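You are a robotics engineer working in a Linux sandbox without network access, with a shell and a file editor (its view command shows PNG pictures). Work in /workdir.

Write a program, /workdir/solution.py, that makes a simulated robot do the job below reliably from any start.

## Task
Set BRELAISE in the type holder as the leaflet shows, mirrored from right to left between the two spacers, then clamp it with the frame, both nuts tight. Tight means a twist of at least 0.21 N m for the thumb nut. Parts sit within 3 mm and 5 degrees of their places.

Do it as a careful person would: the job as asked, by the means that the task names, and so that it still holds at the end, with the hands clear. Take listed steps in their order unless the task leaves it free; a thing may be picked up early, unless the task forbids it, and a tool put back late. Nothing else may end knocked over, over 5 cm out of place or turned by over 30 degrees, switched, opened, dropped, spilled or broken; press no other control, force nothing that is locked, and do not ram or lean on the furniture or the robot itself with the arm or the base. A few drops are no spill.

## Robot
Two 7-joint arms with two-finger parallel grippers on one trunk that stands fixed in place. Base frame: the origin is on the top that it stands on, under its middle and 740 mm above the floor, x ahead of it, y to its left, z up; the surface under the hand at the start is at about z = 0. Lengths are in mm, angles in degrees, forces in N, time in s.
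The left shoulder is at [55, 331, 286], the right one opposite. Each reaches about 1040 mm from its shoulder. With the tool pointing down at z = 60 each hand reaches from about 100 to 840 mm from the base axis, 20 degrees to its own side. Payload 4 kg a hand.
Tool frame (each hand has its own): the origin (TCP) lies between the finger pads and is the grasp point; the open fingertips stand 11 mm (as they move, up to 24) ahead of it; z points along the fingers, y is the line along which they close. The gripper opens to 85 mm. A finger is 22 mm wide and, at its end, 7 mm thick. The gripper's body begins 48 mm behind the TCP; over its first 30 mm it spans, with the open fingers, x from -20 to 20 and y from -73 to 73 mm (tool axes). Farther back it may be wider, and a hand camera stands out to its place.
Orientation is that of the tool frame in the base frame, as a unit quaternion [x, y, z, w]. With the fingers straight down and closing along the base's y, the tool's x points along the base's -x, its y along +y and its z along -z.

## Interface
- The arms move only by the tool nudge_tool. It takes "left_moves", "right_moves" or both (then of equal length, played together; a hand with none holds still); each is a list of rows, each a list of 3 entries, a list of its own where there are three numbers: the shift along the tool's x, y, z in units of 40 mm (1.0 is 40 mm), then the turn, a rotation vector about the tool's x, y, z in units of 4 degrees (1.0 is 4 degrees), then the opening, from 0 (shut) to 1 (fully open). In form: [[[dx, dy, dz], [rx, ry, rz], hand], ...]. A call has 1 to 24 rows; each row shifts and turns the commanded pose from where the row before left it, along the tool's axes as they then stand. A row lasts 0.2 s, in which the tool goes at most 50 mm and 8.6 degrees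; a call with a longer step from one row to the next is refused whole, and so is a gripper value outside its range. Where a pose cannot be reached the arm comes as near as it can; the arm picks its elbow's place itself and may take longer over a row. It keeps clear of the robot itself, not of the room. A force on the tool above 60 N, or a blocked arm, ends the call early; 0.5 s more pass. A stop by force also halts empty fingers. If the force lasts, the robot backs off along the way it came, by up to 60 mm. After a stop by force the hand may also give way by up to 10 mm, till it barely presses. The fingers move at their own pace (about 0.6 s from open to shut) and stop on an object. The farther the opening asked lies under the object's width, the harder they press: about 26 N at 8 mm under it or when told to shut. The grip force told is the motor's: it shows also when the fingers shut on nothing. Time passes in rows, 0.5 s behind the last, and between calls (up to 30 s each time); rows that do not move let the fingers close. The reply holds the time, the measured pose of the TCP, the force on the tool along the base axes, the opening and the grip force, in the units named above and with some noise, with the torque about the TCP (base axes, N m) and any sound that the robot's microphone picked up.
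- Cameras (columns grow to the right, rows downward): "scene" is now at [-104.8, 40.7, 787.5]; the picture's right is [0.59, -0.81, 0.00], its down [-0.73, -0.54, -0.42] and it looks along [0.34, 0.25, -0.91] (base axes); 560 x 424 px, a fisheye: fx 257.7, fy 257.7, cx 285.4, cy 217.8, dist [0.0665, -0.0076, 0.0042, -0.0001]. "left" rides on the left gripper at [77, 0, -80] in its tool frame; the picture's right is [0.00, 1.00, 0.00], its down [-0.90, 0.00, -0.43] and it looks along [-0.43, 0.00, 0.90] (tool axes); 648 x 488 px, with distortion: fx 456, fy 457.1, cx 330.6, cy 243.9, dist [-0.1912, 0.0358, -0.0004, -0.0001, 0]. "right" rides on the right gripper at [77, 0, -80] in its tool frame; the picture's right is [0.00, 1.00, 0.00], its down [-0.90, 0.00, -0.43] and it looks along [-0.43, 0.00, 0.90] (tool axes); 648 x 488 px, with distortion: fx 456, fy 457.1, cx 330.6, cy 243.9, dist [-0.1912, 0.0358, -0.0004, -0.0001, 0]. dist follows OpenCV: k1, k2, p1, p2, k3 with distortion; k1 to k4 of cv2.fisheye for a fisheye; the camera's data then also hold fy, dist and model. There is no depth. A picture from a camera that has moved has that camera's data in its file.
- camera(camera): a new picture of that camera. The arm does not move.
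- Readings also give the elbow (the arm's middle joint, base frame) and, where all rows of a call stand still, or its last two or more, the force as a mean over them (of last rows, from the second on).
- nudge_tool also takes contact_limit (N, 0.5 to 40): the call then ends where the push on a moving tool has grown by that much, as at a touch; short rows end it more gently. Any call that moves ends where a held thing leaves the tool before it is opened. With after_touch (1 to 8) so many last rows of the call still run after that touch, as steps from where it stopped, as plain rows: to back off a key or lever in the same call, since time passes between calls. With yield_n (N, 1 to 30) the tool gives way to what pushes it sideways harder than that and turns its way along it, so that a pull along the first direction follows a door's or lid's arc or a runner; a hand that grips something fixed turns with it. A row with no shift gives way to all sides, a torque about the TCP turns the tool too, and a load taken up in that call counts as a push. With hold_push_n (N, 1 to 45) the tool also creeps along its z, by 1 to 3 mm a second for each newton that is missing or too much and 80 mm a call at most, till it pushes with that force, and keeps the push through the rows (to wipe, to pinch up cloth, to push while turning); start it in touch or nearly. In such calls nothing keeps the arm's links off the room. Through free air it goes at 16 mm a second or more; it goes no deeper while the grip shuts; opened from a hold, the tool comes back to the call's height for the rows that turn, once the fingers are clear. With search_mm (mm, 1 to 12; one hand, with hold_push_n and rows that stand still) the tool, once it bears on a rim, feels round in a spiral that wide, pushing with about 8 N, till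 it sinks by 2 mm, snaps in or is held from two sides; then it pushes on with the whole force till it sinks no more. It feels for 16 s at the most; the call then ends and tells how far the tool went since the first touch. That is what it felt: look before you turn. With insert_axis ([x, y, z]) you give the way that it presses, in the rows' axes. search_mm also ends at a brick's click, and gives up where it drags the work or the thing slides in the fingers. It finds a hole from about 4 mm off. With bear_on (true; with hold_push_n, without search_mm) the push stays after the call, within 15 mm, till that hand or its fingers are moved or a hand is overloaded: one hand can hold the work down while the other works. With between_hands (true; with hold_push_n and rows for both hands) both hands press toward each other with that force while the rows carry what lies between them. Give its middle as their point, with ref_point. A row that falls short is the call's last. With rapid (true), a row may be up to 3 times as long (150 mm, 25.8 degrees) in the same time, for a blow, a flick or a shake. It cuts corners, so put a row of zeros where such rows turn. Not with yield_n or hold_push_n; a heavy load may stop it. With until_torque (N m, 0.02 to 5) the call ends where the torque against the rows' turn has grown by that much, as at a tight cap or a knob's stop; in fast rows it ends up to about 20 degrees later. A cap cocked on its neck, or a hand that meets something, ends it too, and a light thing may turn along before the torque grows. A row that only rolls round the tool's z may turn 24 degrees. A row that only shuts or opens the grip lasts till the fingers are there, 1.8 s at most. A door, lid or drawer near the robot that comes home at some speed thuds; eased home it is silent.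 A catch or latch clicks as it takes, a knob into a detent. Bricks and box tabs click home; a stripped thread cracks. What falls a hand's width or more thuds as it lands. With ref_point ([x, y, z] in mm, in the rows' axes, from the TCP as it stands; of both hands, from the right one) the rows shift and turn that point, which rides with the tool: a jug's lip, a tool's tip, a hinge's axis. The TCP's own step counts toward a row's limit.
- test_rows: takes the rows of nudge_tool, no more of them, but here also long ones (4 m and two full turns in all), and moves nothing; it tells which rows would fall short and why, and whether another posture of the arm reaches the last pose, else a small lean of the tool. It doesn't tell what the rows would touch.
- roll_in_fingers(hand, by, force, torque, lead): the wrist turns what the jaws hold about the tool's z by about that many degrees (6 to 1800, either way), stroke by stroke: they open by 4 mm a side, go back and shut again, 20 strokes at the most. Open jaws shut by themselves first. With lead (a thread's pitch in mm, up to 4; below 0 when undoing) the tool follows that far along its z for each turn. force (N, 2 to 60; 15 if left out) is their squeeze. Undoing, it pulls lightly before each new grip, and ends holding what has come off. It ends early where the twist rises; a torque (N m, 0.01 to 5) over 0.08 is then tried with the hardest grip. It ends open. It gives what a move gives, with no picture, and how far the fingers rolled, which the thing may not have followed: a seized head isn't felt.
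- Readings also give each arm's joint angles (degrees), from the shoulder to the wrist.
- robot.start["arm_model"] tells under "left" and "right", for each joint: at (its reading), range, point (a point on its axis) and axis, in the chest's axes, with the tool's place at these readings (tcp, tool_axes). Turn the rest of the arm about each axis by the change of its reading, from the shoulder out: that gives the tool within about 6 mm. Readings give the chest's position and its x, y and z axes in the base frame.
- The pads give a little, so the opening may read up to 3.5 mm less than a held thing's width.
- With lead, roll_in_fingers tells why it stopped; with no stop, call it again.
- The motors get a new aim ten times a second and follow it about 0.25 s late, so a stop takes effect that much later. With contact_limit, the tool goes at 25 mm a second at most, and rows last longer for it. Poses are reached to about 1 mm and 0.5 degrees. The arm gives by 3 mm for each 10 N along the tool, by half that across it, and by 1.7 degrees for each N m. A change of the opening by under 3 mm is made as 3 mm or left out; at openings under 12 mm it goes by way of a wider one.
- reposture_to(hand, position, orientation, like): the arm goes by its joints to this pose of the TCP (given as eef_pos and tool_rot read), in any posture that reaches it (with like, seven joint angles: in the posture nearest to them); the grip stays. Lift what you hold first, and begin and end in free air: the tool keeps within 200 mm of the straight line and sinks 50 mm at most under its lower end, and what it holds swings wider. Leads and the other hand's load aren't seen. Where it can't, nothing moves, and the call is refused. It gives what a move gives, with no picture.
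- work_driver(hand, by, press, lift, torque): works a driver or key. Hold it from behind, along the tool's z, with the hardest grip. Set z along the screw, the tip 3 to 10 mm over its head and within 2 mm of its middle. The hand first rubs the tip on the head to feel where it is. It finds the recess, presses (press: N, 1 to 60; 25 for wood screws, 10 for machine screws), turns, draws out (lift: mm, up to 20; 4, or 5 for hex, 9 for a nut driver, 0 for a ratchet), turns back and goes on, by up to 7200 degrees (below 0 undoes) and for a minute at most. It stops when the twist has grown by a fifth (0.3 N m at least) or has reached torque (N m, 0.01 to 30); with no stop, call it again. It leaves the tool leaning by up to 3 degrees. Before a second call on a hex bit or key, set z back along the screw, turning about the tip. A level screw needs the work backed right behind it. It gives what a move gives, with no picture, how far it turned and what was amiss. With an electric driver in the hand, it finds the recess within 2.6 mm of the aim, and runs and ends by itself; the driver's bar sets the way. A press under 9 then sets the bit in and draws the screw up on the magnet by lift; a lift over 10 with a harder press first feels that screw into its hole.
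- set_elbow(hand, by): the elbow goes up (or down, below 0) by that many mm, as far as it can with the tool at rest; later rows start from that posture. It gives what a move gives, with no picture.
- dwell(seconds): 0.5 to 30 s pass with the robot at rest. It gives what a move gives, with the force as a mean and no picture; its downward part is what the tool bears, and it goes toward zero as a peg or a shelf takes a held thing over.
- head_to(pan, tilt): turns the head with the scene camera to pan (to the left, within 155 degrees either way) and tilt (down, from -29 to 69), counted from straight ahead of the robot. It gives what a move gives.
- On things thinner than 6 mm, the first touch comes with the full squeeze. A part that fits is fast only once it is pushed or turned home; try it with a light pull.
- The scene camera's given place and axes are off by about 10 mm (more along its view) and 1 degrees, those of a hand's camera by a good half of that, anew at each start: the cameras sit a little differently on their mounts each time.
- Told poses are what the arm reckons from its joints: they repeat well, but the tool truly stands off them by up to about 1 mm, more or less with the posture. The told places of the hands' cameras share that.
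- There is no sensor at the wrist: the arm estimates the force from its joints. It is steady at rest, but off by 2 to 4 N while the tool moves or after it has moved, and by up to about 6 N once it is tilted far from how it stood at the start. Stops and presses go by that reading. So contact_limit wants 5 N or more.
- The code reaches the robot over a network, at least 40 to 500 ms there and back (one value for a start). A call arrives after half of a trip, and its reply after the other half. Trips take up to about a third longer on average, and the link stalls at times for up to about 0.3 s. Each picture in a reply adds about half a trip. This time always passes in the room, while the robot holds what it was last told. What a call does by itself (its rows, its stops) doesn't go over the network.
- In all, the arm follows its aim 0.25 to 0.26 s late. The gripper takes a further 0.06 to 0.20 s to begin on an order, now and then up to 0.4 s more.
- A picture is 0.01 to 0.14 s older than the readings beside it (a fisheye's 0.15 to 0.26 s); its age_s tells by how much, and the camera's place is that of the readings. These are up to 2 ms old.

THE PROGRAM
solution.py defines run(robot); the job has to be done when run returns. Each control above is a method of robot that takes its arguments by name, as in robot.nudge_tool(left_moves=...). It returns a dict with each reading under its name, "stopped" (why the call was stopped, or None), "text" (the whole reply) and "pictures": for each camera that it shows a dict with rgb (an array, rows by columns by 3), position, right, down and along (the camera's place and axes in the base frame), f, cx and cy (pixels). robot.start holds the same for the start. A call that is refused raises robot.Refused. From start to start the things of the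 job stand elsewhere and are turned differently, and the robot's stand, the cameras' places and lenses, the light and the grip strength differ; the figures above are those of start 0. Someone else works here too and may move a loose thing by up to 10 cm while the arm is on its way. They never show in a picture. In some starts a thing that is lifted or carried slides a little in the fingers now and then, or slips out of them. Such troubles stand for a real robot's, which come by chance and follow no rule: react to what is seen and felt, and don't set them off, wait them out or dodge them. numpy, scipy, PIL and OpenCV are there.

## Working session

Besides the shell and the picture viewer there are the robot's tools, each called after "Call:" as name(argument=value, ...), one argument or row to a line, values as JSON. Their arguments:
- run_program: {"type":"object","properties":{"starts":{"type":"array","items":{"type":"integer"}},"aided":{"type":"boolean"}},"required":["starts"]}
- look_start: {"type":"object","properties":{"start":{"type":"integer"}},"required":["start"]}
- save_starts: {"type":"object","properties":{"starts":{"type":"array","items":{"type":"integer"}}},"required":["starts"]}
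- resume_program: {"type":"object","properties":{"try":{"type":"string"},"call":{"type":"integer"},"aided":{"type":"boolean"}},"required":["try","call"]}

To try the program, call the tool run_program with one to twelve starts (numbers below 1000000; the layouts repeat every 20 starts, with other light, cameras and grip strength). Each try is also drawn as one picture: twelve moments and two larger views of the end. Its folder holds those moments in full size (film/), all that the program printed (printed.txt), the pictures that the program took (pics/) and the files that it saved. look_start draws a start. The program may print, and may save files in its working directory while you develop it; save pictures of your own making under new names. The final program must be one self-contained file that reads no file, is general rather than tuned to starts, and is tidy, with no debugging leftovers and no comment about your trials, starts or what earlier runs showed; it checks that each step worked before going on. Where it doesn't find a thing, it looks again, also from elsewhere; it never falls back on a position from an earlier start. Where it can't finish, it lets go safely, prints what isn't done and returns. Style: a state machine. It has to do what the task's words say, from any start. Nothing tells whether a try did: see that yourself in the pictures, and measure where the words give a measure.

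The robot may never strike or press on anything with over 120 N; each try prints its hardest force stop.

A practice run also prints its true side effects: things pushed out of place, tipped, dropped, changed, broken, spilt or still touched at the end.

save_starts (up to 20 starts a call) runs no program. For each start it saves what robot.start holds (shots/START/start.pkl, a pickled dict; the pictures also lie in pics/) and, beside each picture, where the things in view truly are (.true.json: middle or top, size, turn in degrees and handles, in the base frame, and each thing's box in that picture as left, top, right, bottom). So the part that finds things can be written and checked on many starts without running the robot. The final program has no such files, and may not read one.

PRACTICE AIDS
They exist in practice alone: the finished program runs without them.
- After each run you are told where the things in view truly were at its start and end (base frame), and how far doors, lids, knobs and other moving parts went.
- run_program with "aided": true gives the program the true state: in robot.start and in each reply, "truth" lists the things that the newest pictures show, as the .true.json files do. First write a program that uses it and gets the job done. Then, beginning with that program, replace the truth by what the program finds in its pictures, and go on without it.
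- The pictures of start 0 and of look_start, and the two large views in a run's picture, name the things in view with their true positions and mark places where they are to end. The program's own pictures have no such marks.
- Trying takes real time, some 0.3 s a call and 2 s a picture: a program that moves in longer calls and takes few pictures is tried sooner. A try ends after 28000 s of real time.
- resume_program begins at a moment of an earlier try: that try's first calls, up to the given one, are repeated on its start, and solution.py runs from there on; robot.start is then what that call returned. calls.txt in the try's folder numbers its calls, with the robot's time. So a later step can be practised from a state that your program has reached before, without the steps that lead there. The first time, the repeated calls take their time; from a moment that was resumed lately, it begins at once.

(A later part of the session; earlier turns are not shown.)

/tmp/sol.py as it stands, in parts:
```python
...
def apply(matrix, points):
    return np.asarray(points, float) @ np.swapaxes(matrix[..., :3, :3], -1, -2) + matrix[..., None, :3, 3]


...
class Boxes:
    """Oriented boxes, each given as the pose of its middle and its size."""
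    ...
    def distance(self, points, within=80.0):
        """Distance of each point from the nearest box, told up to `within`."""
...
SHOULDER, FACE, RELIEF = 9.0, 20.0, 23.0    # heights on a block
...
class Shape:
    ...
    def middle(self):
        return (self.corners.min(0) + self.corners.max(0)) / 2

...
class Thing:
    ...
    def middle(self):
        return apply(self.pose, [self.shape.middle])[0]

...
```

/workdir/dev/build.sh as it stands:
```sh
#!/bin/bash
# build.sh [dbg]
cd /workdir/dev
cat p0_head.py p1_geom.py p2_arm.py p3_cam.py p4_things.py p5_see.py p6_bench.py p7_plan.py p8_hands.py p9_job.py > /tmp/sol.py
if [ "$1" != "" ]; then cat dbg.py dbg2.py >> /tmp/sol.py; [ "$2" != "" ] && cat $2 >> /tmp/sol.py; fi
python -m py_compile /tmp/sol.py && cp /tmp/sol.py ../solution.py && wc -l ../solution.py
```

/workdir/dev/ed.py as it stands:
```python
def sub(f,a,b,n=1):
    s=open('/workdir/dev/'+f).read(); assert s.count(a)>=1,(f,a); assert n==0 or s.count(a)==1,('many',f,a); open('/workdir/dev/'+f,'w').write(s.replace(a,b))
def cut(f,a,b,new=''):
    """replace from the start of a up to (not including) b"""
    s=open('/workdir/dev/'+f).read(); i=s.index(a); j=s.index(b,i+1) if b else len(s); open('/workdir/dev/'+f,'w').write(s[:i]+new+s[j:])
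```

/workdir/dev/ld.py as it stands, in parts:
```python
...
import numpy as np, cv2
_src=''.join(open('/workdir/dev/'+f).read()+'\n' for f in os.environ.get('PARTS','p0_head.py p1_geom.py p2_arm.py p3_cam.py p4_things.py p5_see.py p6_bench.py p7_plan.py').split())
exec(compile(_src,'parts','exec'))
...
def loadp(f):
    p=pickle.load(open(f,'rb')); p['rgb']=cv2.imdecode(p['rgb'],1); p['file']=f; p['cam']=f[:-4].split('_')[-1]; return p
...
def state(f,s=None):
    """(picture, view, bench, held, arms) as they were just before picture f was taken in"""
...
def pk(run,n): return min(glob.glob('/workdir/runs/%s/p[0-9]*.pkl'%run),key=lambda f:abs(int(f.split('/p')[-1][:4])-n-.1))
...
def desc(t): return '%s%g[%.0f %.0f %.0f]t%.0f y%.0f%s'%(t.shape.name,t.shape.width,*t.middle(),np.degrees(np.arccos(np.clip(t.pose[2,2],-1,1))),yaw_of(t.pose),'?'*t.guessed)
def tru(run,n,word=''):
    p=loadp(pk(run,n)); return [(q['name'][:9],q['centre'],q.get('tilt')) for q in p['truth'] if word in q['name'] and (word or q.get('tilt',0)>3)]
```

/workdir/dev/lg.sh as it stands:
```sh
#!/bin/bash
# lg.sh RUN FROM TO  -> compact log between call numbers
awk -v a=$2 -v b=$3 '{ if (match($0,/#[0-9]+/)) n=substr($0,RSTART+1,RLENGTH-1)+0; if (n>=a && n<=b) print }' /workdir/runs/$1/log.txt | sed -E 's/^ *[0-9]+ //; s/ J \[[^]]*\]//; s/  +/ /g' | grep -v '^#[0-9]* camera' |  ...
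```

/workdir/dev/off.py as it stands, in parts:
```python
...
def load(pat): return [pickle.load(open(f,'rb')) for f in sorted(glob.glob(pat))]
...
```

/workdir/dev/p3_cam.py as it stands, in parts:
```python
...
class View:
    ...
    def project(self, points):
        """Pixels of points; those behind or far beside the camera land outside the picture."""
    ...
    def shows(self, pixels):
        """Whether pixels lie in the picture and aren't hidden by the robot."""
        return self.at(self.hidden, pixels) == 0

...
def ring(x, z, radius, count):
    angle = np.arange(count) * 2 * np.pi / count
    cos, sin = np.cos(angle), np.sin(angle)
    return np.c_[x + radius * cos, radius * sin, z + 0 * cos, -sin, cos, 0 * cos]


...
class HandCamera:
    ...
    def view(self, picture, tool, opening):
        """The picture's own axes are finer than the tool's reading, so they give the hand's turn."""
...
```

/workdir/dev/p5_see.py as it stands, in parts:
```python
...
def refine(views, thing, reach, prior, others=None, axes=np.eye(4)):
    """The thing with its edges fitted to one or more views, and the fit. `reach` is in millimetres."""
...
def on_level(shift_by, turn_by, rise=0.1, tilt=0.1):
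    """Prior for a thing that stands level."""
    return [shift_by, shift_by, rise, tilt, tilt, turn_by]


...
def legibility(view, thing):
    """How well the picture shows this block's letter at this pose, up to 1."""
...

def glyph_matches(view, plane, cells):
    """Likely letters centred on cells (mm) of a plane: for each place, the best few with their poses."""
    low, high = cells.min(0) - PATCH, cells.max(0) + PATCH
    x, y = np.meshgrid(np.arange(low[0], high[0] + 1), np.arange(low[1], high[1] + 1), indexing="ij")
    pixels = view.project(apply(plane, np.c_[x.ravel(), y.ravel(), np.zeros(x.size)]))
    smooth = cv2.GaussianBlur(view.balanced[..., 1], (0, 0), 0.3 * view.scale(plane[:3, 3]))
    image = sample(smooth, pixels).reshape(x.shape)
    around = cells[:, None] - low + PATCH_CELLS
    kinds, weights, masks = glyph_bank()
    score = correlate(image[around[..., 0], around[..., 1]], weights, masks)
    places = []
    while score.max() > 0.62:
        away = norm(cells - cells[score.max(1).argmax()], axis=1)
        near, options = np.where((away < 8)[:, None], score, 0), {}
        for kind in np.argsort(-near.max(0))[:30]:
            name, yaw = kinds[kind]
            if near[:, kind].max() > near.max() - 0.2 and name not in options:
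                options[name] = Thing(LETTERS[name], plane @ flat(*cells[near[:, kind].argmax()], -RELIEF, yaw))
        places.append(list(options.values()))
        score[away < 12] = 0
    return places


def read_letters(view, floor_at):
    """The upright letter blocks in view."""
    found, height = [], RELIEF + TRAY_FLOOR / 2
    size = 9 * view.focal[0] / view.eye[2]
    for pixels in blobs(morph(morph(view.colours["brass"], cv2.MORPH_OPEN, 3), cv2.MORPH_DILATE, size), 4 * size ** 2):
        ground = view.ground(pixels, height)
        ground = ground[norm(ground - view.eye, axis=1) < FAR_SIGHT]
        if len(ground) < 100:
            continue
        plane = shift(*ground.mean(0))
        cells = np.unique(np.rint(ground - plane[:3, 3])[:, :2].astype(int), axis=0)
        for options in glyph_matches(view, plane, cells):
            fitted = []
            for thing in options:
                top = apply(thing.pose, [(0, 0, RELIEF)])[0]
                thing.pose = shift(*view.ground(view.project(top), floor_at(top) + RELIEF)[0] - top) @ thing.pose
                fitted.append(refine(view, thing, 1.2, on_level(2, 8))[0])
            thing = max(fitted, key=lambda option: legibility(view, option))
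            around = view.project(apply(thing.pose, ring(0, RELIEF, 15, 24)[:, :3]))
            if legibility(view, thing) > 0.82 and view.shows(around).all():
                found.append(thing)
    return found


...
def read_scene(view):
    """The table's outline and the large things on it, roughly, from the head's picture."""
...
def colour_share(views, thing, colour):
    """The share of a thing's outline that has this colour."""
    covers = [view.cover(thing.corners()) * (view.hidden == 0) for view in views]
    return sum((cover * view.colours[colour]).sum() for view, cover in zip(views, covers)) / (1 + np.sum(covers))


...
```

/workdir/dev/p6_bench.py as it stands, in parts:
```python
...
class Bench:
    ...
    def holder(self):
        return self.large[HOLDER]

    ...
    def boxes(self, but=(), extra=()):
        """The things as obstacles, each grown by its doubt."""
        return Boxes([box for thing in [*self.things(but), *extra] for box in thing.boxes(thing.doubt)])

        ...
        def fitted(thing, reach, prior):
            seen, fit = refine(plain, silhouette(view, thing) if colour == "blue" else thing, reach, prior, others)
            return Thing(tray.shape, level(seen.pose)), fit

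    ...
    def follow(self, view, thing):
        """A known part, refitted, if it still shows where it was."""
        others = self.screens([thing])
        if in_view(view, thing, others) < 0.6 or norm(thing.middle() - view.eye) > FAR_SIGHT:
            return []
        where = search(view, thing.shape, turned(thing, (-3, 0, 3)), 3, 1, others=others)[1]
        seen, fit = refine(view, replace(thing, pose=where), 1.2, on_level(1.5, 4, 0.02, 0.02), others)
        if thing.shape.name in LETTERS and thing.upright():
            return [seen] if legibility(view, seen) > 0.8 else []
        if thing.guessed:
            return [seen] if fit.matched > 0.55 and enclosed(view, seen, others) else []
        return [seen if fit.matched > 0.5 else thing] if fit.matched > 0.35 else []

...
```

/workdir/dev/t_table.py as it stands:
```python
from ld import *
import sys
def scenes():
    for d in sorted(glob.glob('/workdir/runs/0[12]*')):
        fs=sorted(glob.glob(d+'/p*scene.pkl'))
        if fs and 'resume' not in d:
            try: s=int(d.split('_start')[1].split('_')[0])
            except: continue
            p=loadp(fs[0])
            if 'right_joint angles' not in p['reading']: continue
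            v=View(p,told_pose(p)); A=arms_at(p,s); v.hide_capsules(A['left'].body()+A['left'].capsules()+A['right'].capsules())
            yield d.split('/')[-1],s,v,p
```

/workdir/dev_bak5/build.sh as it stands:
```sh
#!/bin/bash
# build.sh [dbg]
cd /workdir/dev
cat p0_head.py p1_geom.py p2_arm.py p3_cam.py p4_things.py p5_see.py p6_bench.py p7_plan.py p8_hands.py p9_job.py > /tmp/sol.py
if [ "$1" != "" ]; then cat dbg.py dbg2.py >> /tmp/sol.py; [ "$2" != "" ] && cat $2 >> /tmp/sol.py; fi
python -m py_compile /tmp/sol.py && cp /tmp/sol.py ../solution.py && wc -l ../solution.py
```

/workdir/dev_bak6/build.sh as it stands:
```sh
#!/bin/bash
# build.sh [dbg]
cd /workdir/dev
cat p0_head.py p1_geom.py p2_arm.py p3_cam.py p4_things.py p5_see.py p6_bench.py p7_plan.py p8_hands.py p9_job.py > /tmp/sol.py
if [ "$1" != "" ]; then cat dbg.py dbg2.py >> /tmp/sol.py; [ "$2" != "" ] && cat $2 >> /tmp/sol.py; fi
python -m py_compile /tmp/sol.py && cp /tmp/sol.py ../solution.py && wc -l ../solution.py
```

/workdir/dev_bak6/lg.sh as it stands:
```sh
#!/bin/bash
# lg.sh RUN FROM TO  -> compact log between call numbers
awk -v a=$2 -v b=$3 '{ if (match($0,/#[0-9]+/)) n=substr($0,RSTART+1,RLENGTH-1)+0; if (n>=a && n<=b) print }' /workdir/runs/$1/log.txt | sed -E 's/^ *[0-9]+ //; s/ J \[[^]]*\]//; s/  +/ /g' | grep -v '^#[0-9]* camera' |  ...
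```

```bash
cd /workdir/dev; cat > /tmp/t.py <<'E'
from ld import *
r='024_start94'
for n in (44,231):
    p,v,b,held,A=state(pk(r,n)); 
    print([(desc(t),Boxes(b.holder.boxes()[3:4]).distance(t.middle()[None])[0].round(1)) for t in b.loose if t.shape.name=='L'])
# phantoms: sure loose things that never match truth
import collections
for d in sorted(glob.glob('/workdir/runs/02[34]_start*')):
    ps=[loadp(f) for f in sorted(glob.glob(d+'/p[0-9]*t.pkl'))]
    T=np.array([q['centre'] for p in ps for q in (p['truth'] or []) if any(w in q['name'] for w in ('block','spacer','nut','frame'))])
    c=collections.Counter()
    for p in ps:
        B=p['extra']['bench']
        for t in map(th,B['loose'] if B else []):
            if not t.guessed and norm(T-t.middle(),axis=1).min()>14: c[(t.shape.name,*(np.round(t.middle()/10)*10).astype(int).tolist())]+=1
    print(d[-11:],dict(c))
E
time python - < /tmp/t.py
```

```text
[('L16[178 147 16]t0 y94', np.float64(80.0)), ('L16[236 120 15]t0 y-88', np.float64(80.0)), ('L16[279 74 15]t0 y5', np.float64(80.0))]
[('L16[304 -157 11]t0 y85', np.float64(-2.5))]
023_start80 {}
023_start81 {}
023_start82 {}
023_start83 {}
023_start84 {}
023_start85 {}
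023_start86 {}
023_start87 {}
023_start88 {}
023_start89 {}
023_start90 {}
023_start91 {}
24_start100 {('L', 300, 230, 10): 16, ('L', 280, 420, 20): 3, ('L', 130, 410, 10): 10}
24_start101 {('L', 10, 160, 10): 98, ('L', 340, -180, 10): 72}
24_start102 {('L', 300, 130, 20): 23, ('L', -40, 160, 10): 110, ('L', 300, -180, 10): 17, ('L', 240, -170, 10): 6, ('L', 240, -140, 10): 2, ('L', 310, -180, 10): 2}
24_start103 {}
024_start92 {('L', 280, 410, 20): 44, ('L', 150, 110, 10): 30}
024_start93 {('L', 350, 630, 10): 96, ('L', 310, 10, 10): 33}
024_start94 {('L', 280, 70, 20): 8, ('L', 180, 150, 20): 31, ('L', 300, -160, 10): 111, ('L', 310, -160, 10): 30, ('nut', 260, 200, 10): 1}
024_start95 {('L', 360, -40, 10): 32, ('L', 230, 240, 20): 1, ('L', 350, -30, 10): 33}
024_start96 {('L', 10, 160, 10): 24}
024_start97 {('L', 260, -70, 10): 42}
024_start98 {}
024_start99 {}
real	0m31.986s
user	0m22.622s
sys	0m3.550s
```

```bash
cd /workdir/dev; sed -n '/^def glyph_template/,/^def glyph_bank/p' p5_see.py; cat > /tmp/t.py <<'E'
from ld import *
import ld,sys
G=legibility.__globals__
gt=G['glyph_template']
def leg0(v,t):
    G['glyph_template']=lambda a,b,c,p=0.0: gt(a,b,c)
    r=legibility(v,t); G['glyph_template']=gt; return r
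rows=[]
for d in sys.argv[1:]:
    ps=[loadp(f) for f in sorted(glob.glob('/workdir/runs/'+d+'/p[0-9]*t.pkl'))]
    for p in ps[2:70]:
        if not p['extra']['bench']: continue
        p,v,b,held,A=state(p)
        if not A[p['cam']].camera.calibrated or held: continue
        T=[q for q in p['truth'] if 'block' in q['name']]
        hold=Boxes(b.holder.boxes()[1:2])
        for t in read_letters(v,b.floor_at):
            if hold.distance(t.middle()[None])[0]<12: continue
            q=min(T,key=lambda q:norm(t.middle()-q['centre']),default=None)
            ok=q is not None and norm(t.middle()-q['centre'])<8 and q['name'][7].upper()==t.shape.name
            fit=refine(v,t,1.2,on_level(2,8))[1]
            rows.append((d,p['file'][-14:],t.shape.name,ok,legibility(v,t),leg0(v,t),fit.matched,colour_share([v],t,'brass'),norm(t.middle()-v.eye),t.middle()))
pickle.dump(rows,open('/tmp/rows_%s.pkl'%sys.argv[1],'wb'))
E
(python - 024_start100 024_start101 024_start102 024_start92 023_start80 < /tmp/t.py & python - 024_start93 024_start94 024_start95 024_start96 024_start97 < /tmp/t.py; wait); cat > /tmp/t2.py <<'E'
from ld import *
R=[r for f in glob.glob('/tmp/rows_*.pkl') for r in pickle.load(open(f,'rb'))]
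for r in R:
    if not r[3]: print(r[0][-3:],r[1],r[2],'%.2f %.2f m%.2f b%.2f d%.0f'%r[4:9],r[9].round())
for L in 'BRELAISPT':
    a=np.array([r[4:9] for r in R if r[3] and r[2]==L]); print(L,len(a),np.percentile(a,[0,2,10,50],0).T[:4].round(2).tolist())
E
python - < /tmp/t2.py
```

```text
def glyph_template(letter, points, blur, parallax=0.0):
    """Weights that correlate a picture's values at points of the letter's plane, and their mask."""
    face = [GLYPHS[letter][0] / 2 - 0.6, HEAD / 2 - 1.4]
    mask = (np.maximum(np.abs(points), np.abs(points - parallax)) < face).all(-1)
    ink = sample(cv2.GaussianBlur(glyph_image(letter), (0, 0), 10 * blur), 10 * points + 200) * mask
    weights = (ink - ink.sum(-1, keepdims=True) / mask.sum(-1, keepdims=True)) * mask
    return np.float32(weights / norm(weights, axis=-1, keepdims=True)), np.float32(mask)


def correlate(values, weights, mask):
    spread = (values ** 2) @ mask.T - (values @ mask.T) ** 2 / mask.sum(-1)
    return values @ weights.T / np.sqrt(np.maximum(spread, 0) + 0.06 ** 2 * mask.sum(-1))


@lru_cache(None)
def glyph_bank():
t93 p0021_left.pkl T 0.98 0.97 m0.90 b0.67 d244 [172. 315.  15.]
t93 p0026_left.pkl T 0.95 0.95 m0.82 b0.79 d269 [172. 314.  16.]
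t93 0059_right.pkl L 0.86 0.79 m0.48 b0.06 d430 [353. 632.  11.]
t93 0070_right.pkl T 0.98 0.96 m0.93 b0.46 d254 [173. 314.  15.]
t93 0070_right.pkl T 0.84 0.82 m0.60 b0.30 d223 [216. 368.  15.]
t93 0081_right.pkl T 0.84 0.82 m0.58 b0.32 d219 [216. 368.  15.]
t93 0081_right.pkl T 0.98 0.96 m0.93 b0.49 d251 [172. 314.  15.]
t93 p0142_left.pkl P 0.90 0.84 m0.70 b0.69 d212 [232. 267.  15.]
t93 p0160_left.pkl L 0.85 0.72 m0.14 b0.71 d234 [309.  14.  11.]
t93 0230_right.pkl P 0.96 0.94 m0.57 b0.57 d175 [233. 268.  15.]
t94 p0039_left.pkl L 0.83 0.80 m0.47 b0.41 d272 [279.  74.  15.]
t94 p0041_left.pkl L 0.84 0.77 m0.30 b0.60 d250 [178. 147.  16.]
t94 p0116_left.pkl L 0.84 0.71 m0.14 b0.79 d234 [ 304. -158.   11.]
t94 p0119_left.pkl T 0.98 0.97 m0.97 b0.63 d183 [175. 117.  15.]
t94 p0134_left.pkl L 0.84 0.71 m0.14 b0.79 d227 [ 305. -158.   11.]
t94 p0171_left.pkl L 0.83 0.70 m0.10 b0.82 d214 [ 304. -157.   11.]
t94 0258_right.pkl E 0.83 0.78 m0.58 b0.83 d333 [ 184. -130.   37.]
t94 0277_right.pkl R 0.84 0.71 m0.46 b0.72 d218 [ 205. -216.   37.]
t94 0277_right.pkl B 0.84 0.73 m0.39 b0.58 d213 [ 207. -233.   37.]
t95 p0025_left.pkl L 0.87 0.78 m0.41 b0.44 d290 [352. 247.  15.]
t95 p0030_left.pkl T 0.96 0.95 m0.94 b0.76 d232 [230. 259.  15.]
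t95 0183_right.pkl P 0.94 0.92 m0.83 b0.66 d243 [291. 212.  15.]
t95 0200_right.pkl L 0.82 0.72 m0.18 b0.57 d239 [357. -36.  11.]
t95 0241_right.pkl P 0.95 0.94 m0.78 b0.65 d291 [290. 212.  15.]
t95 p0254_left.pkl T 0.91 0.85 m0.91 b0.66 d261 [229. 259.  15.]
t95 p0254_left.pkl P 0.95 0.93 m0.94 b0.71 d292 [290. 213.  15.]
t95 p0257_left.pkl P 0.92 0.88 m0.65 b0.70 d239 [290. 212.  15.]
t95 p0257_left.pkl T 0.97 0.91 m0.96 b0.57 d257 [229. 259.  15.]
t95 p0261_left.pkl T 0.97 0.96 m0.90 b0.56 d399 [230. 259.  15.]
t95 p0266_left.pkl L 0.82 0.71 m0.26 b0.44 d249 [235. 241.  15.]
t95 p0268_left.pkl T 0.97 0.94 m0.95 b0.68 d229 [229. 259.  15.]
t95 p0268_left.pkl L 0.82 0.79 m0.34 b0.49 d223 [242. 260.  15.]
t95 0301_right.pkl L 0.84 0.71 m0.25 b0.75 d291 [355. -33.  11.]
t96 p0029_left.pkl L 0.83 0.75 m0.34 b0.40 d317 [177. 175.  11.]
t96 p0029_left.pkl L 0.84 0.70 m0.27 b0.00 d398 [ 11. 156.  11.]
t96 p0042_left.pkl L 0.90 0.80 m0.41 b0.33 d290 [356.  64.  15.]
t96 p0042_left.pkl L 0.85 0.78 m0.38 b0.34 d286 [365.  19.  15.]
t96 p0048_left.pkl T 0.94 0.93 m0.95 b0.73 d263 [226.  95.  15.]
t96 p0048_left.pkl L 0.82 0.69 m0.23 b0.00 d441 [ 13. 161.  11.]
t96 p0243_left.pkl T 0.97 0.95 m0.88 b0.62 d220 [226.  95.  15.]
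t97 p0023_left.pkl T 0.98 0.97 m0.91 b0.55 d333 [230. 157.  15.]
t97 p0025_left.pkl L 0.89 0.81 m0.43 b0.47 d291 [351. 146.  15.]
t97 p0029_left.pkl T 0.96 0.95 m0.92 b0.73 d233 [229. 157.  15.]
t97 0057_right.pkl T 0.96 0.92 m0.94 b0.67 d226 [229. 157.  15.]
t97 0066_right.pkl T 0.97 0.93 m0.90 b0.61 d257 [230. 157.  15.]
t97 0132_right.pkl P 0.94 0.90 m0.70 b0.56 d210 [291. 111.  15.]
t97 0134_right.pkl T 0.97 0.95 m0.91 b0.30 d170 [230. 158.  15.]
t97 p0234_left.pkl L 0.82 0.70 m0.22 b0.33 d280 [256. -72.  12.]
100 p0025_left.pkl T 0.95 0.94 m0.81 b0.53 d344 [180. 507.  15.]
100 p0031_left.pkl T 0.94 0.91 m0.90 b0.72 d246 [178. 508.  15.]
100 p0035_left.pkl L 0.84 0.71 m0.34 b0.49 d380 [300. 226.  11.]
100 p0035_left.pkl L 0.82 0.80 m0.33 b0.34 d278 [279. 416.  15.]
100 p0040_left.pkl L 0.83 0.71 m0.18 b0.38 d247 [126. 411.  11.]
100 p0043_left.pkl T 0.96 0.94 m0.95 b0.69 d230 [178. 508.  15.]
101 p0027_left.pkl T 0.96 0.95 m0.93 b0.79 d233 [229. 108.  15.]
101 p0027_left.pkl L 0.86 0.72 m0.25 b0.00 d380 [  6. 156.  11.]
101 p0062_left.pkl L 0.86 0.73 m0.24 b0.78 d308 [ 338. -176.   12.]
101 p0155_left.pkl P 0.94 0.92 m0.76 b0.73 d220 [290.  62.  15.]
101 p0163_left.pkl P 0.96 0.95 m0.81 b0.79 d220 [290.  62.  15.]
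101 p0165_left.pkl T 0.98 0.97 m0.93 b0.53 d206 [229. 107.  15.]
101 p0167_left.pkl T 0.97 0.94 m0.94 b0.77 d244 [229. 108.  16.]
101 p0172_left.pkl T 0.96 0.95 m0.93 b0.83 d185 [229. 108.  16.]
102 p0024_left.pkl L 0.83 0.65 m0.44 b0.37 d306 [302. 135.  15.]
102 p0029_left.pkl L 0.86 0.73 m0.22 b0.00 d387 [-38. 157.  11.]
102 p0104_left.pkl T 0.97 0.96 m0.97 b0.60 d176 [180. 108.  15.]
102 p0157_left.pkl L 0.84 0.74 m0.19 b0.69 d202 [ 241. -165.   12.]
102 p0157_left.pkl T 0.87 0.86 m0.87 b0.72 d411 [182. 104.  15.]
102 p0160_left.pkl L 0.84 0.74 m0.19 b0.25 d202 [ 244. -138.   12.]
102 p0160_left.pkl L 0.90 0.76 m0.40 b0.60 d226 [ 202. -183.   37.]
102 p0162_left.pkl T 0.97 0.97 m0.91 b0.52 d365 [181. 108.  15.]
102 p0169_left.pkl L 0.83 0.75 m0.54 b0.52 d207 [ 206. -190.   37.]
102 p0169_left.pkl E 0.91 0.82 m0.44 b0.66 d209 [ 205. -204.   37.]
102 p0169_left.pkl R 0.82 0.67 m0.41 b0.68 d212 [ 205. -221.   37.]
102 p0172_left.pkl L 0.84 0.73 m0.21 b0.48 d233 [ 305. -180.   11.]
102 p0177_left.pkl T 0.89 0.88 m0.81 b0.79 d395 [181. 105.  15.]
102 p0179_left.pkl E 0.92 0.83 m0.46 b0.60 d222 [ 204. -204.   37.]
102 p0179_left.pkl R 0.83 0.68 m0.40 b0.60 d225 [ 204. -221.   37.]
102 p0179_left.pkl B 0.88 0.74 m0.40 b0.57 d229 [ 205. -239.   37.]
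t92 p0019_left.pkl T 0.97 0.97 m0.84 b0.75 d339 [178. 413.  15.]
t92 p0025_left.pkl T 0.96 0.95 m0.96 b0.85 d236 [178. 414.  15.]
t92 p0029_left.pkl P 0.94 0.91 m0.71 b0.78 d230 [236. 363.  15.]
t92 p0029_left.pkl L 0.85 0.78 m0.42 b0.49 d286 [280. 312.  15.]
t92 p0029_left.pkl L 0.84 0.80 m0.29 b0.38 d235 [280. 408.  16.]
t92 p0072_left.pkl T 0.93 0.91 m0.89 b0.79 d263 [179. 414.  15.]
t92 0151_right.pkl T 0.97 0.97 m0.79 b0.78 d196 [178. 414.  15.]
t92 p0192_left.pkl P 0.91 0.89 m0.89 b0.83 d241 [236. 364.  15.]
t92 p0211_left.pkl P 0.91 0.89 m0.87 b0.82 d240 [236. 363.  15.]
t92 p0259_left.pkl B 0.83 0.82 m0.46 b0.91 d249 [257. 174.  37.]
t92 0306_right.pkl P 0.83 0.84 m0.87 b0.71 d435 [236. 364.  15.]
t80 p0019_left.pkl L 0.83 0.74 m0.15 b0.32 d363 [124. 409.  11.]
t80 p0019_left.pkl T 0.98 0.97 m0.90 b0.47 d344 [179. 508.  15.]
t80 p0019_left.pkl L 0.83 0.80 m0.36 b0.37 d340 [192. 509.  15.]
t80 p0025_left.pkl T 0.95 0.92 m0.94 b0.67 d245 [179. 508.  15.]
t80 p0029_left.pkl L 0.83 0.78 m0.44 b0.36 d225 [221. 460.  15.]
t80 p0029_left.pkl L 0.83 0.72 m0.27 b0.50 d380 [301. 226.  11.]
t80 p0029_left.pkl L 0.82 0.81 m0.33 b0.35 d280 [281. 415.  15.]
t80 p0029_left.pkl L 0.83 0.75 m0.27 b0.13 d260 [259. 421.  15.]
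t80 p0032_left.pkl L 0.84 0.76 m0.26 b0.47 d410 [302. 222.  11.]
t80 p0034_left.pkl L 0.86 0.81 m0.31 b0.43 d203 [192. 511.  16.]
t80 p0034_left.pkl L 0.87 0.76 m0.20 b0.39 d249 [126. 411.  12.]
t80 p0037_left.pkl L 0.90 0.75 m0.22 b0.00 d392 [-44. 557.  11.]
t80 p0037_left.pkl T 0.94 0.90 m0.94 b0.70 d241 [179. 508.  16.]
t80 p0037_left.pkl L 0.82 0.76 m0.24 b0.35 d226 [174. 487.  15.]
t80 p0037_left.pkl L 0.83 0.77 m0.23 b0.55 d247 [239. 524.  15.]
t80 p0080_left.pkl L 0.84 0.72 m0.31 b0.48 d401 [301. 226.  11.]
t80 p0080_left.pkl L 0.86 0.73 m0.34 b0.50 d345 [178. 203.  37.]
t80 p0083_left.pkl L 0.83 0.75 m0.13 b0.34 d189 [124. 412.  12.]
t80 p0113_left.pkl L 0.86 0.75 m0.22 b0.77 d178 [355. 304.  12.]
t80 p0113_left.pkl L 0.87 0.74 m0.14 b0.65 d177 [369. 306.  11.]
t80 p0117_left.pkl L 0.87 0.78 m0.20 b0.60 d173 [369. 301.  11.]
t80 p0117_left.pkl L 0.82 0.67 m0.21 b0.51 d171 [351. 298.  12.]
t80 0303_right.pkl L 0.83 0.73 m0.18 b0.55 d220 [301. 224.  12.]
t80 0305_right.pkl L 0.83 0.75 m0.29 b0.43 d377 [353. 243.  11.]
t80 0309_right.pkl P 0.88 0.84 m0.96 b0.73 d418 [240. 464.  15.]
B 57 [[0.9, 0.94, 0.95, 0.97], [0.84, 0.85, 0.91, 0.96], [0.71, 0.74, 0.84, 0.91], [0.41, 0.55, 0.61, 0.78]]
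R 65 [[0.89, 0.94, 0.96, 0.97], [0.88, 0.89, 0.93, 0.97], [0.69, 0.73, 0.81, 0.9], [0.37, 0.43, 0.54, 0.75]]
E 135 [[0.85, 0.88, 0.93, 0.97], [0.73, 0.8, 0.86, 0.96], [0.7, 0.73, 0.79, 0.91], [0.42, 0.51, 0.64, 0.77]]
L 63 [[0.91, 0.93, 0.95, 0.97], [0.83, 0.86, 0.91, 0.96], [0.65, 0.7, 0.82, 0.9], [0.44, 0.45, 0.54, 0.7]]
A 72 [[0.88, 0.89, 0.93, 0.98], [0.79, 0.8, 0.85, 0.96], [0.65, 0.73, 0.82, 0.91], [0.38, 0.38, 0.5, 0.71]]
I 86 [[0.86, 0.87, 0.92, 0.97], [0.79, 0.83, 0.89, 0.95], [0.72, 0.74, 0.79, 0.9], [0.35, 0.36, 0.55, 0.78]]
S 87 [[0.84, 0.9, 0.92, 0.97], [0.66, 0.79, 0.86, 0.95], [0.68, 0.78, 0.83, 0.89], [0.46, 0.53, 0.6, 0.75]]
P 130 [[0.86, 0.87, 0.91, 0.95], [0.83, 0.84, 0.88, 0.93], [0.45, 0.55, 0.6, 0.75], [0.31, 0.37, 0.46, 0.7]]
T 87 [[0.88, 0.92, 0.94, 0.97], [0.84, 0.87, 0.89, 0.96], [0.7, 0.75, 0.87, 0.92], [0.34, 0.35, 0.44, 0.62]]
```

```bash
cd /workdir/dev; python - <<'E'
from ed import *
sub('p5_see.py','''                fitted.append(refine(view, thing, 1.2, on_level(2, 8))[0])
            thing = max(fitted, key=lambda option: legibility(view, option))
            around = view.project(apply(thing.pose, ring(0, RELIEF, 15, 24)[:, :3]))
            if legibility(view, thing) > 0.82 and view.shows(around).all():
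''','''                fitted.append(refine(view, thing, 1.2, on_level(2, 8)))
            thing, fit = max(fitted, key=lambda option: legibility(view, option[0]))
            around = view.project(apply(thing.pose, ring(0, RELIEF, 15, 24)[:, :3]))
            if reads(view, thing, fit) and view.shows(around).all():
''')
sub('p5_see.py','''def glyph_matches(view''','''def reads(view, thing, fit):
    """Whether the picture plainly shows both this letter and the edges of its block."""
    return legibility(view, thing) > max(0.81, 1.45 - fit.matched)


def glyph_matches(view''')
sub('p6_bench.py','''            return [seen] if legibility(view, seen) > 0.8 else []''','''            return [seen] if reads(view, seen, fit) else []''')
E
grep -n "legibility" p*.py; for x in "96 24 34" "97 118 128" "98 130 140" "101 149 159"; do set -- $x; echo "--- $1"; ./lg.sh 024_start$1 $2 $3 130 | grep -v "^== CHOOSE"; done
```

```text
p5_see.py:144:def legibility(view, thing):
p5_see.py:159:    return legibility(view, thing) > max(0.81, 1.45 - fit.matched)
p5_see.py:202:            thing, fit = max(fitted, key=lambda option: legibility(view, option[0]))
p6_bench.py:383:            there = max(legibility(view, refine(view, seen, 0.8, on_level(0.5, 1))[0]) for view in views) > 0.75
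--- 96
#24 t69 nudge l 24 [248.9, 76.5, 124.3] F [-0.7, 1.4, -0.7] w 85.2 
#25 t70 nudge l 1 [248.9, 76.3, 124.3] F [-0.7, 1.4, -0.7] w 85.2 
 holder [ 241.16 -182.83] -88.99 d [-1.71 1.24 0.35] loose IPSTLARs?s?BEE h2
#27 t76 nudge l 13 [226.2, -10.8, 110.0] F [-1.4, 2.3, -0.7] w 85.2 
#28 t78 reposture l 0 [225.8, -9.8, 110.6] F [-0.9, 1.8, -0.3] w 85.2 
 holder [ 241.16 -182.83] -88.99 d [ 0. -0. 0.] loose BPTSLLLIs?AREE h3
 identify 1 [235. 50. 4.] -> spacer14 [236 49 14] tilt 0 TRUE [('blank sp', [235.0, 50.0, 14.0], 0)] 4s
 move left spacer [235.54 49.43 14. ] yaw -77 mounts True tilt 0 open 37 cost 5
== APPROACH step 0 @29
#30 t88 nudge l 14 [234.1, 54.9, 95.0] F [-1.6, 0.5, -1.3] w 37.2 
 holder [ 241.16 -182.83] -88.99 d [ 0. -0. 0.] loose PSRATBs?sLLLIEE h2
== GRASP step 0 @31
#32 t91 nudge l 2 [234.1, 54.1, 71.7] F [-0.7, 0.0, -0.8] w 37.2 
#33 t93 nudge l 7 {'contact_limit': 10} [234.0, 53.8, 39.2] F [-1.0, 1.0, 0.1] w 37.2 
#34 t94 nudge l 1 [234.0, 53.9, 39.4] F [-1.0, 1.1, 0.0] w 0.0 
!! Trouble the fingers missed the spacer
== RECOVER step 0 @34
--- 97
#118 t294 nudge r 2 [284.7, -189.8, 51.5] F [-4.4, 0.9, 2.8] w 24.0 
 miss [ 0.28 -0.51 -0.15 -0.12 0.45 0.28] aim-pose [ 2.24 0.21 -1.72]
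#119 t296 nudge r 3 [284.6, -189.8, 51.4] F [0.2, -0.3, -0.6] w 33.2 
#120 t298 nudge r 4 [286.5, -189.6, 105.8] F [0.3, 0.0, -2.3] w 33.2 
== CHECK step 4 @120
 holder [ 263.42 -191.49] 5.02 d [-0.36 -0.31 0.04] loose TSs?IEPLA h1
 mounted E [ 0.6 -0.4 0. -0. 0. 0. ]
 move right L [271.48 167.69 15.51] yaw 158 mounts True tilt 8 open 33 cost 27
== APPROACH step 4 @121
#122 t308 nudge r 24 [265.2, 170.0, 94.5] F [-0.5, -1.5, -1.1] w 33.2 
#123 t311 reposture r 0 [266.6, 170.4, 94.6] F [0.1, -1.9, -1.3] w 33.2 
 holder [ 263.42 -191.49] 5.02 d [ 0. 0. -0.] loose STLIs?EPA h1
== GRASP step 4 @124
#125 t314 nudge r 2 [269.2, 168.5, 71.3] F [0.2, -1.5, 1.5] w 33.2 
#126 t316 nudge r 7 {'contact_limit': 10} [274.4, 166.5, 39.4] F [-0.7, -1.0, 0.4] w 33.2 
#127 t318 nudge r 1 [274.0, 167.1, 40.1] F [0.3, -0.7, -0.2] w 0.0 
!! Trouble the fingers missed the letter L
== RECOVER step 4 @127
#128 t319 nudge r 3 [274.0, 167.2, 40.1] F [0.2, -0.7, -0.2] w 0.0 
--- 98
#130 t327 nudge l 4 [188.0, -144.7, 53.1] F [-0.3, 4.2, 0.9] w 24.0 
#131 t328 nudge l 2 [187.8, -144.5, 51.9] F [0.1, 6.2, 3.5] w 24.0 
 miss [-0.83 0.25 0.37 0.1 0.22 -0.04] aim-pose [-0.52 -3.24 -2.04]
#132 t330 nudge l 3 [187.8, -144.4, 51.8] F [0.7, -0.1, -0.1] w 33.3 
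#133 t332 nudge l 4 [187.3, -147.5, 105.3] F [-0.1, -0.1, -1.7] w 33.3 
== CHECK step 4 @133
 holder [ 189.28 -124.46] -95.04 d [-0.68 -0.15 0.04] loose EsPTLASI h3
 mounted E [-0.5 0.4 0. 0. -0. 0.1]
 move left L [242.49 175.56 15.5 ] yaw -90 mounts True tilt 8 open 37 cost 38
== APPROACH step 4 @134
#135 t337 nudge l 12 [242.7, 170.8, 95.4] F [0.6, -1.7, -0.2] w 37.1 
 holder [ 189.28 -124.46] -95.04 d [0. 0. 0.] loose EPTLsIAS h0
== GRASP step 4 @136
#137 t340 nudge l 2 [242.6, 173.6, 73.0] F [-0.9, -1.0, 0.0] w 37.1 
#138 t342 nudge l 7 {'contact_limit': 10} [242.8, 178.0, 40.6] F [-0.3, -2.0, 1.5] w 37.1 
#139 t343 nudge l 1 [242.7, 178.0, 40.6] F [-0.5, -2.0, 1.6] w 0.0 
!! Trouble the fingers missed the letter L
== RECOVER step 4 @139
#140 t344 nudge l 3 [242.7, 178.0, 40.7] F [-0.4, -2.0, 1.6] w 0.0 
--- 101
#149 t315 nudge l 3 [224.7, -176.5, 52.0] F [1.0, 1.9, 1.2] w 33.2 
#150 t317 nudge l 4 [224.7, -179.4, 105.3] F [1.5, 0.2, 1.4] w 33.2 
== CHECK step 6 @150
 holder [ 225.51 -190.48] -85.08 d [ 0.16 -0.47 0.05] loose IETLPn?SL h4
 mounted A [-1.1 0.3 0. 0.1 0. 0.4]
 move left I [290.15 153.68 15.56] yaw 90 mounts True tilt 0 open 37 cost 10
== APPROACH step 6 @151
#152 t324 nudge l 24 [290.7, 144.7, 95.8] F [1.5, 0.4, 1.0] w 37.2 
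#153 t325 nudge l 2 [290.1, 147.6, 95.3] F [1.7, 0.3, -0.5] w 37.2 
#154 t328 reposture l 0 [290.1, 147.9, 94.1] F [1.6, 0.9, 1.8] w 37.2 
 holder [ 225.51 -190.48] -85.08 d [0. 0. 0.] loose SIPETLn?L h0
== GRASP step 6 @155
#156 t331 nudge l 2 [290.6, 147.7, 71.8] F [0.1, 0.4, 0.7] w 37.2 
#157 t333 nudge l 7 {'contact_limit': 10} [290.8, 147.2, 39.3] F [0.6, 0.0, 3.6] w 37.2 
#158 t334 nudge l 1 [290.8, 147.2, 39.4] F [0.6, -0.1, 3.7] w 0.0 
!! Trouble the fingers missed the letter I
== RECOVER step 6 @158
#159 t336 nudge l 3 [290.8, 147.2, 39.4] F [0.6, 0.0, 3.7] w 0.0 
```

```bash
cd /workdir/dev; cat > /tmp/t.py <<'E'
from ld import *
for r,a,b,w in (('024_start96',31,40,'spacer'),('024_start97',124,133,'letter l'),('024_start98',136,145,'letter l'),('024_start101',155,164,'letter i')):
    print(r,pk(r,a)[-14:],tru(r,a,w),pk(r,b)[-14:],tru(r,b,w))
E
python - < /tmp/t.py; cat inject.py | head -50; cat inject2.py | head -40
```

```text
024_start96 p0031_left.pkl [('blank spa', [235.0, 50.0, 14.0], 0), ('blank spa', [250.0, -9.0, 14.0], 0)] p0039_left.pkl [('blank spa', [255.0, 27.0, 14.0], 0), ('blank spa', [250.0, -9.0, 14.0], 0)]
024_start97 0124_right.pkl [('letter l ', [271.0, 168.0, 16.0], 0)] 0134_right.pkl [('letter l ', [310.0, 171.0, 16.0], 0)]
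024_start98 p0136_left.pkl [('letter l ', [242.0, 176.0, 16.0], 0)] p0146_left.pkl [('letter l ', [300.0, 165.0, 16.0], 0)]
024_start101 p0155_left.pkl [('letter i ', [290.0, 154.0, 16.0], 0)] p0165_left.pkl [('letter i ', [300.0, 83.0, 10.0], 90)]

_RNG=[None]; _DROPS=[0]; _ARMED=[None]
_PROB=0.22; _MOST=4
_go=Hands.go
def _g(self,tool,arm=None):
    if _RNG[0] is None: _RNG[0]=np.random.default_rng(int(abs(self.bench.holder.pose[0,3])*1000)%100000)
    import inspect as _in
    who=_in.stack()[1].function
    if self.held and who in ('set_block','start_nut','lay_frame') and _DROPS[0]<_MOST+2*(who!='set_block') and _RNG[0].random()<_PROB*(1+(who!='set_block')):
        _ARMED[0]=float(np.clip(_RNG[0].random()*2.2-1.1,0,1)); _DROPS[0]+=1
    try: return _go(self,tool,arm)
    finally: _ARMED[0]=None
Hands.go=_g
_fo=Arm.follow
def _f(self,poses,**k):
    if _ARMED[0] is None or len(poses)<5: return _fo(self,poses,**k)
    n=int(_ARMED[0]*len(poses)); _ARMED[0]=None; poses=list(poses)+[poses[-1]]*3
    if n==0: poses=[self.aim]*3
    if n>18: _fo(self,poses[:n-6]); poses=poses[n-6:]; n=6
    rows=self.rows(poses[:n+3])
    for r in rows[n:]: r[2]=min((self.width()+8)/85,1)
    P('!! INJECT drop')
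    self.link.call('nudge_tool',**{self.name+'_moves':rows}); self.aim=poses[:n+3][-1]; _fo(self,[self.aim]*4)
    return 'injected drop'
Arm.follow=_f

_RNG=[None]; _DROPS=Counter(); _ARMED=[None]
_PROB={'set_block':.1,'lay_frame':.85,'start_nut':.3}; _MOST={'set_block':2,'lay_frame':3,'start_nut':1}
_go=Hands.go
def _g(self,tool,arm=None):
    if _RNG[0] is None: _RNG[0]=np.random.default_rng(int(abs(self.bench.holder.pose[0,3])*1000)%100000)
    import inspect as _in
    who=_in.stack()[1].function
    if self.held and who in _PROB and _DROPS[who]<_MOST[who] and _RNG[0].random()<_PROB[who]:
        _ARMED[0]=float(np.clip(_RNG[0].random()*1.5-0.3,0,1)); _DROPS[who]+=1
    try: return _go(self,tool,arm)
    finally: _ARMED[0]=None
Hands.go=_g
_fo=Arm.follow
def _f(self,poses,**k):
    if _ARMED[0] is None or len(poses)<5: return _fo(self,poses,**k)
    n=int(_ARMED[0]*len(poses)); _ARMED[0]=None; poses=list(poses)+[poses[-1]]*3
    if n==0: poses=[self.aim]*3
    if n>18: _fo(self,poses[:n-6]); poses=poses[n-6:]; n=6
    rows=self.rows(poses[:n+3])
    for r in rows[n:]: r[2]=min((self.width()+8)/85,1)
    P('!! INJECT drop')
    self.link.call('nudge_tool',**{self.name+'_moves':rows}); self.aim=poses[:n+3][-1]; _fo(self,[self.aim]*4)
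    return 'injected drop'
Arm.follow=_f
```

```bash
cd /workdir/dev; ./build.sh; python unused.py; cat > /tmp/t.py <<'E'
from t_table import *
for name,s,v,p in scenes():
    if name.startswith(('023','024')):
        table,things=read_scene(v); print(s,len(things),end='; ')
E
python - < /tmp/t.py; ./build.sh dbg
```

```text
2845 ../solution.py
never loaded: ['_', '__init__', 'approach', 'check', 'choose', 'finish', 'inspect', 'lay_frame', 'recover', 'set_block', 'set_down', 'start_nut', 'tighten']
undefined: set()
long: []
80 4; 81 5; 82 5; 83 5; 84 5; 85 5; 86 5; 87 5; 88 5; 89 5; 90 5; 91 5; 100 4; 101 5; 102 5; 103 5; 92 5; 93 5; 94 5; 95 5; 96 5; 97 5; 98 5; 99 5; 2947 ../solution.py
```

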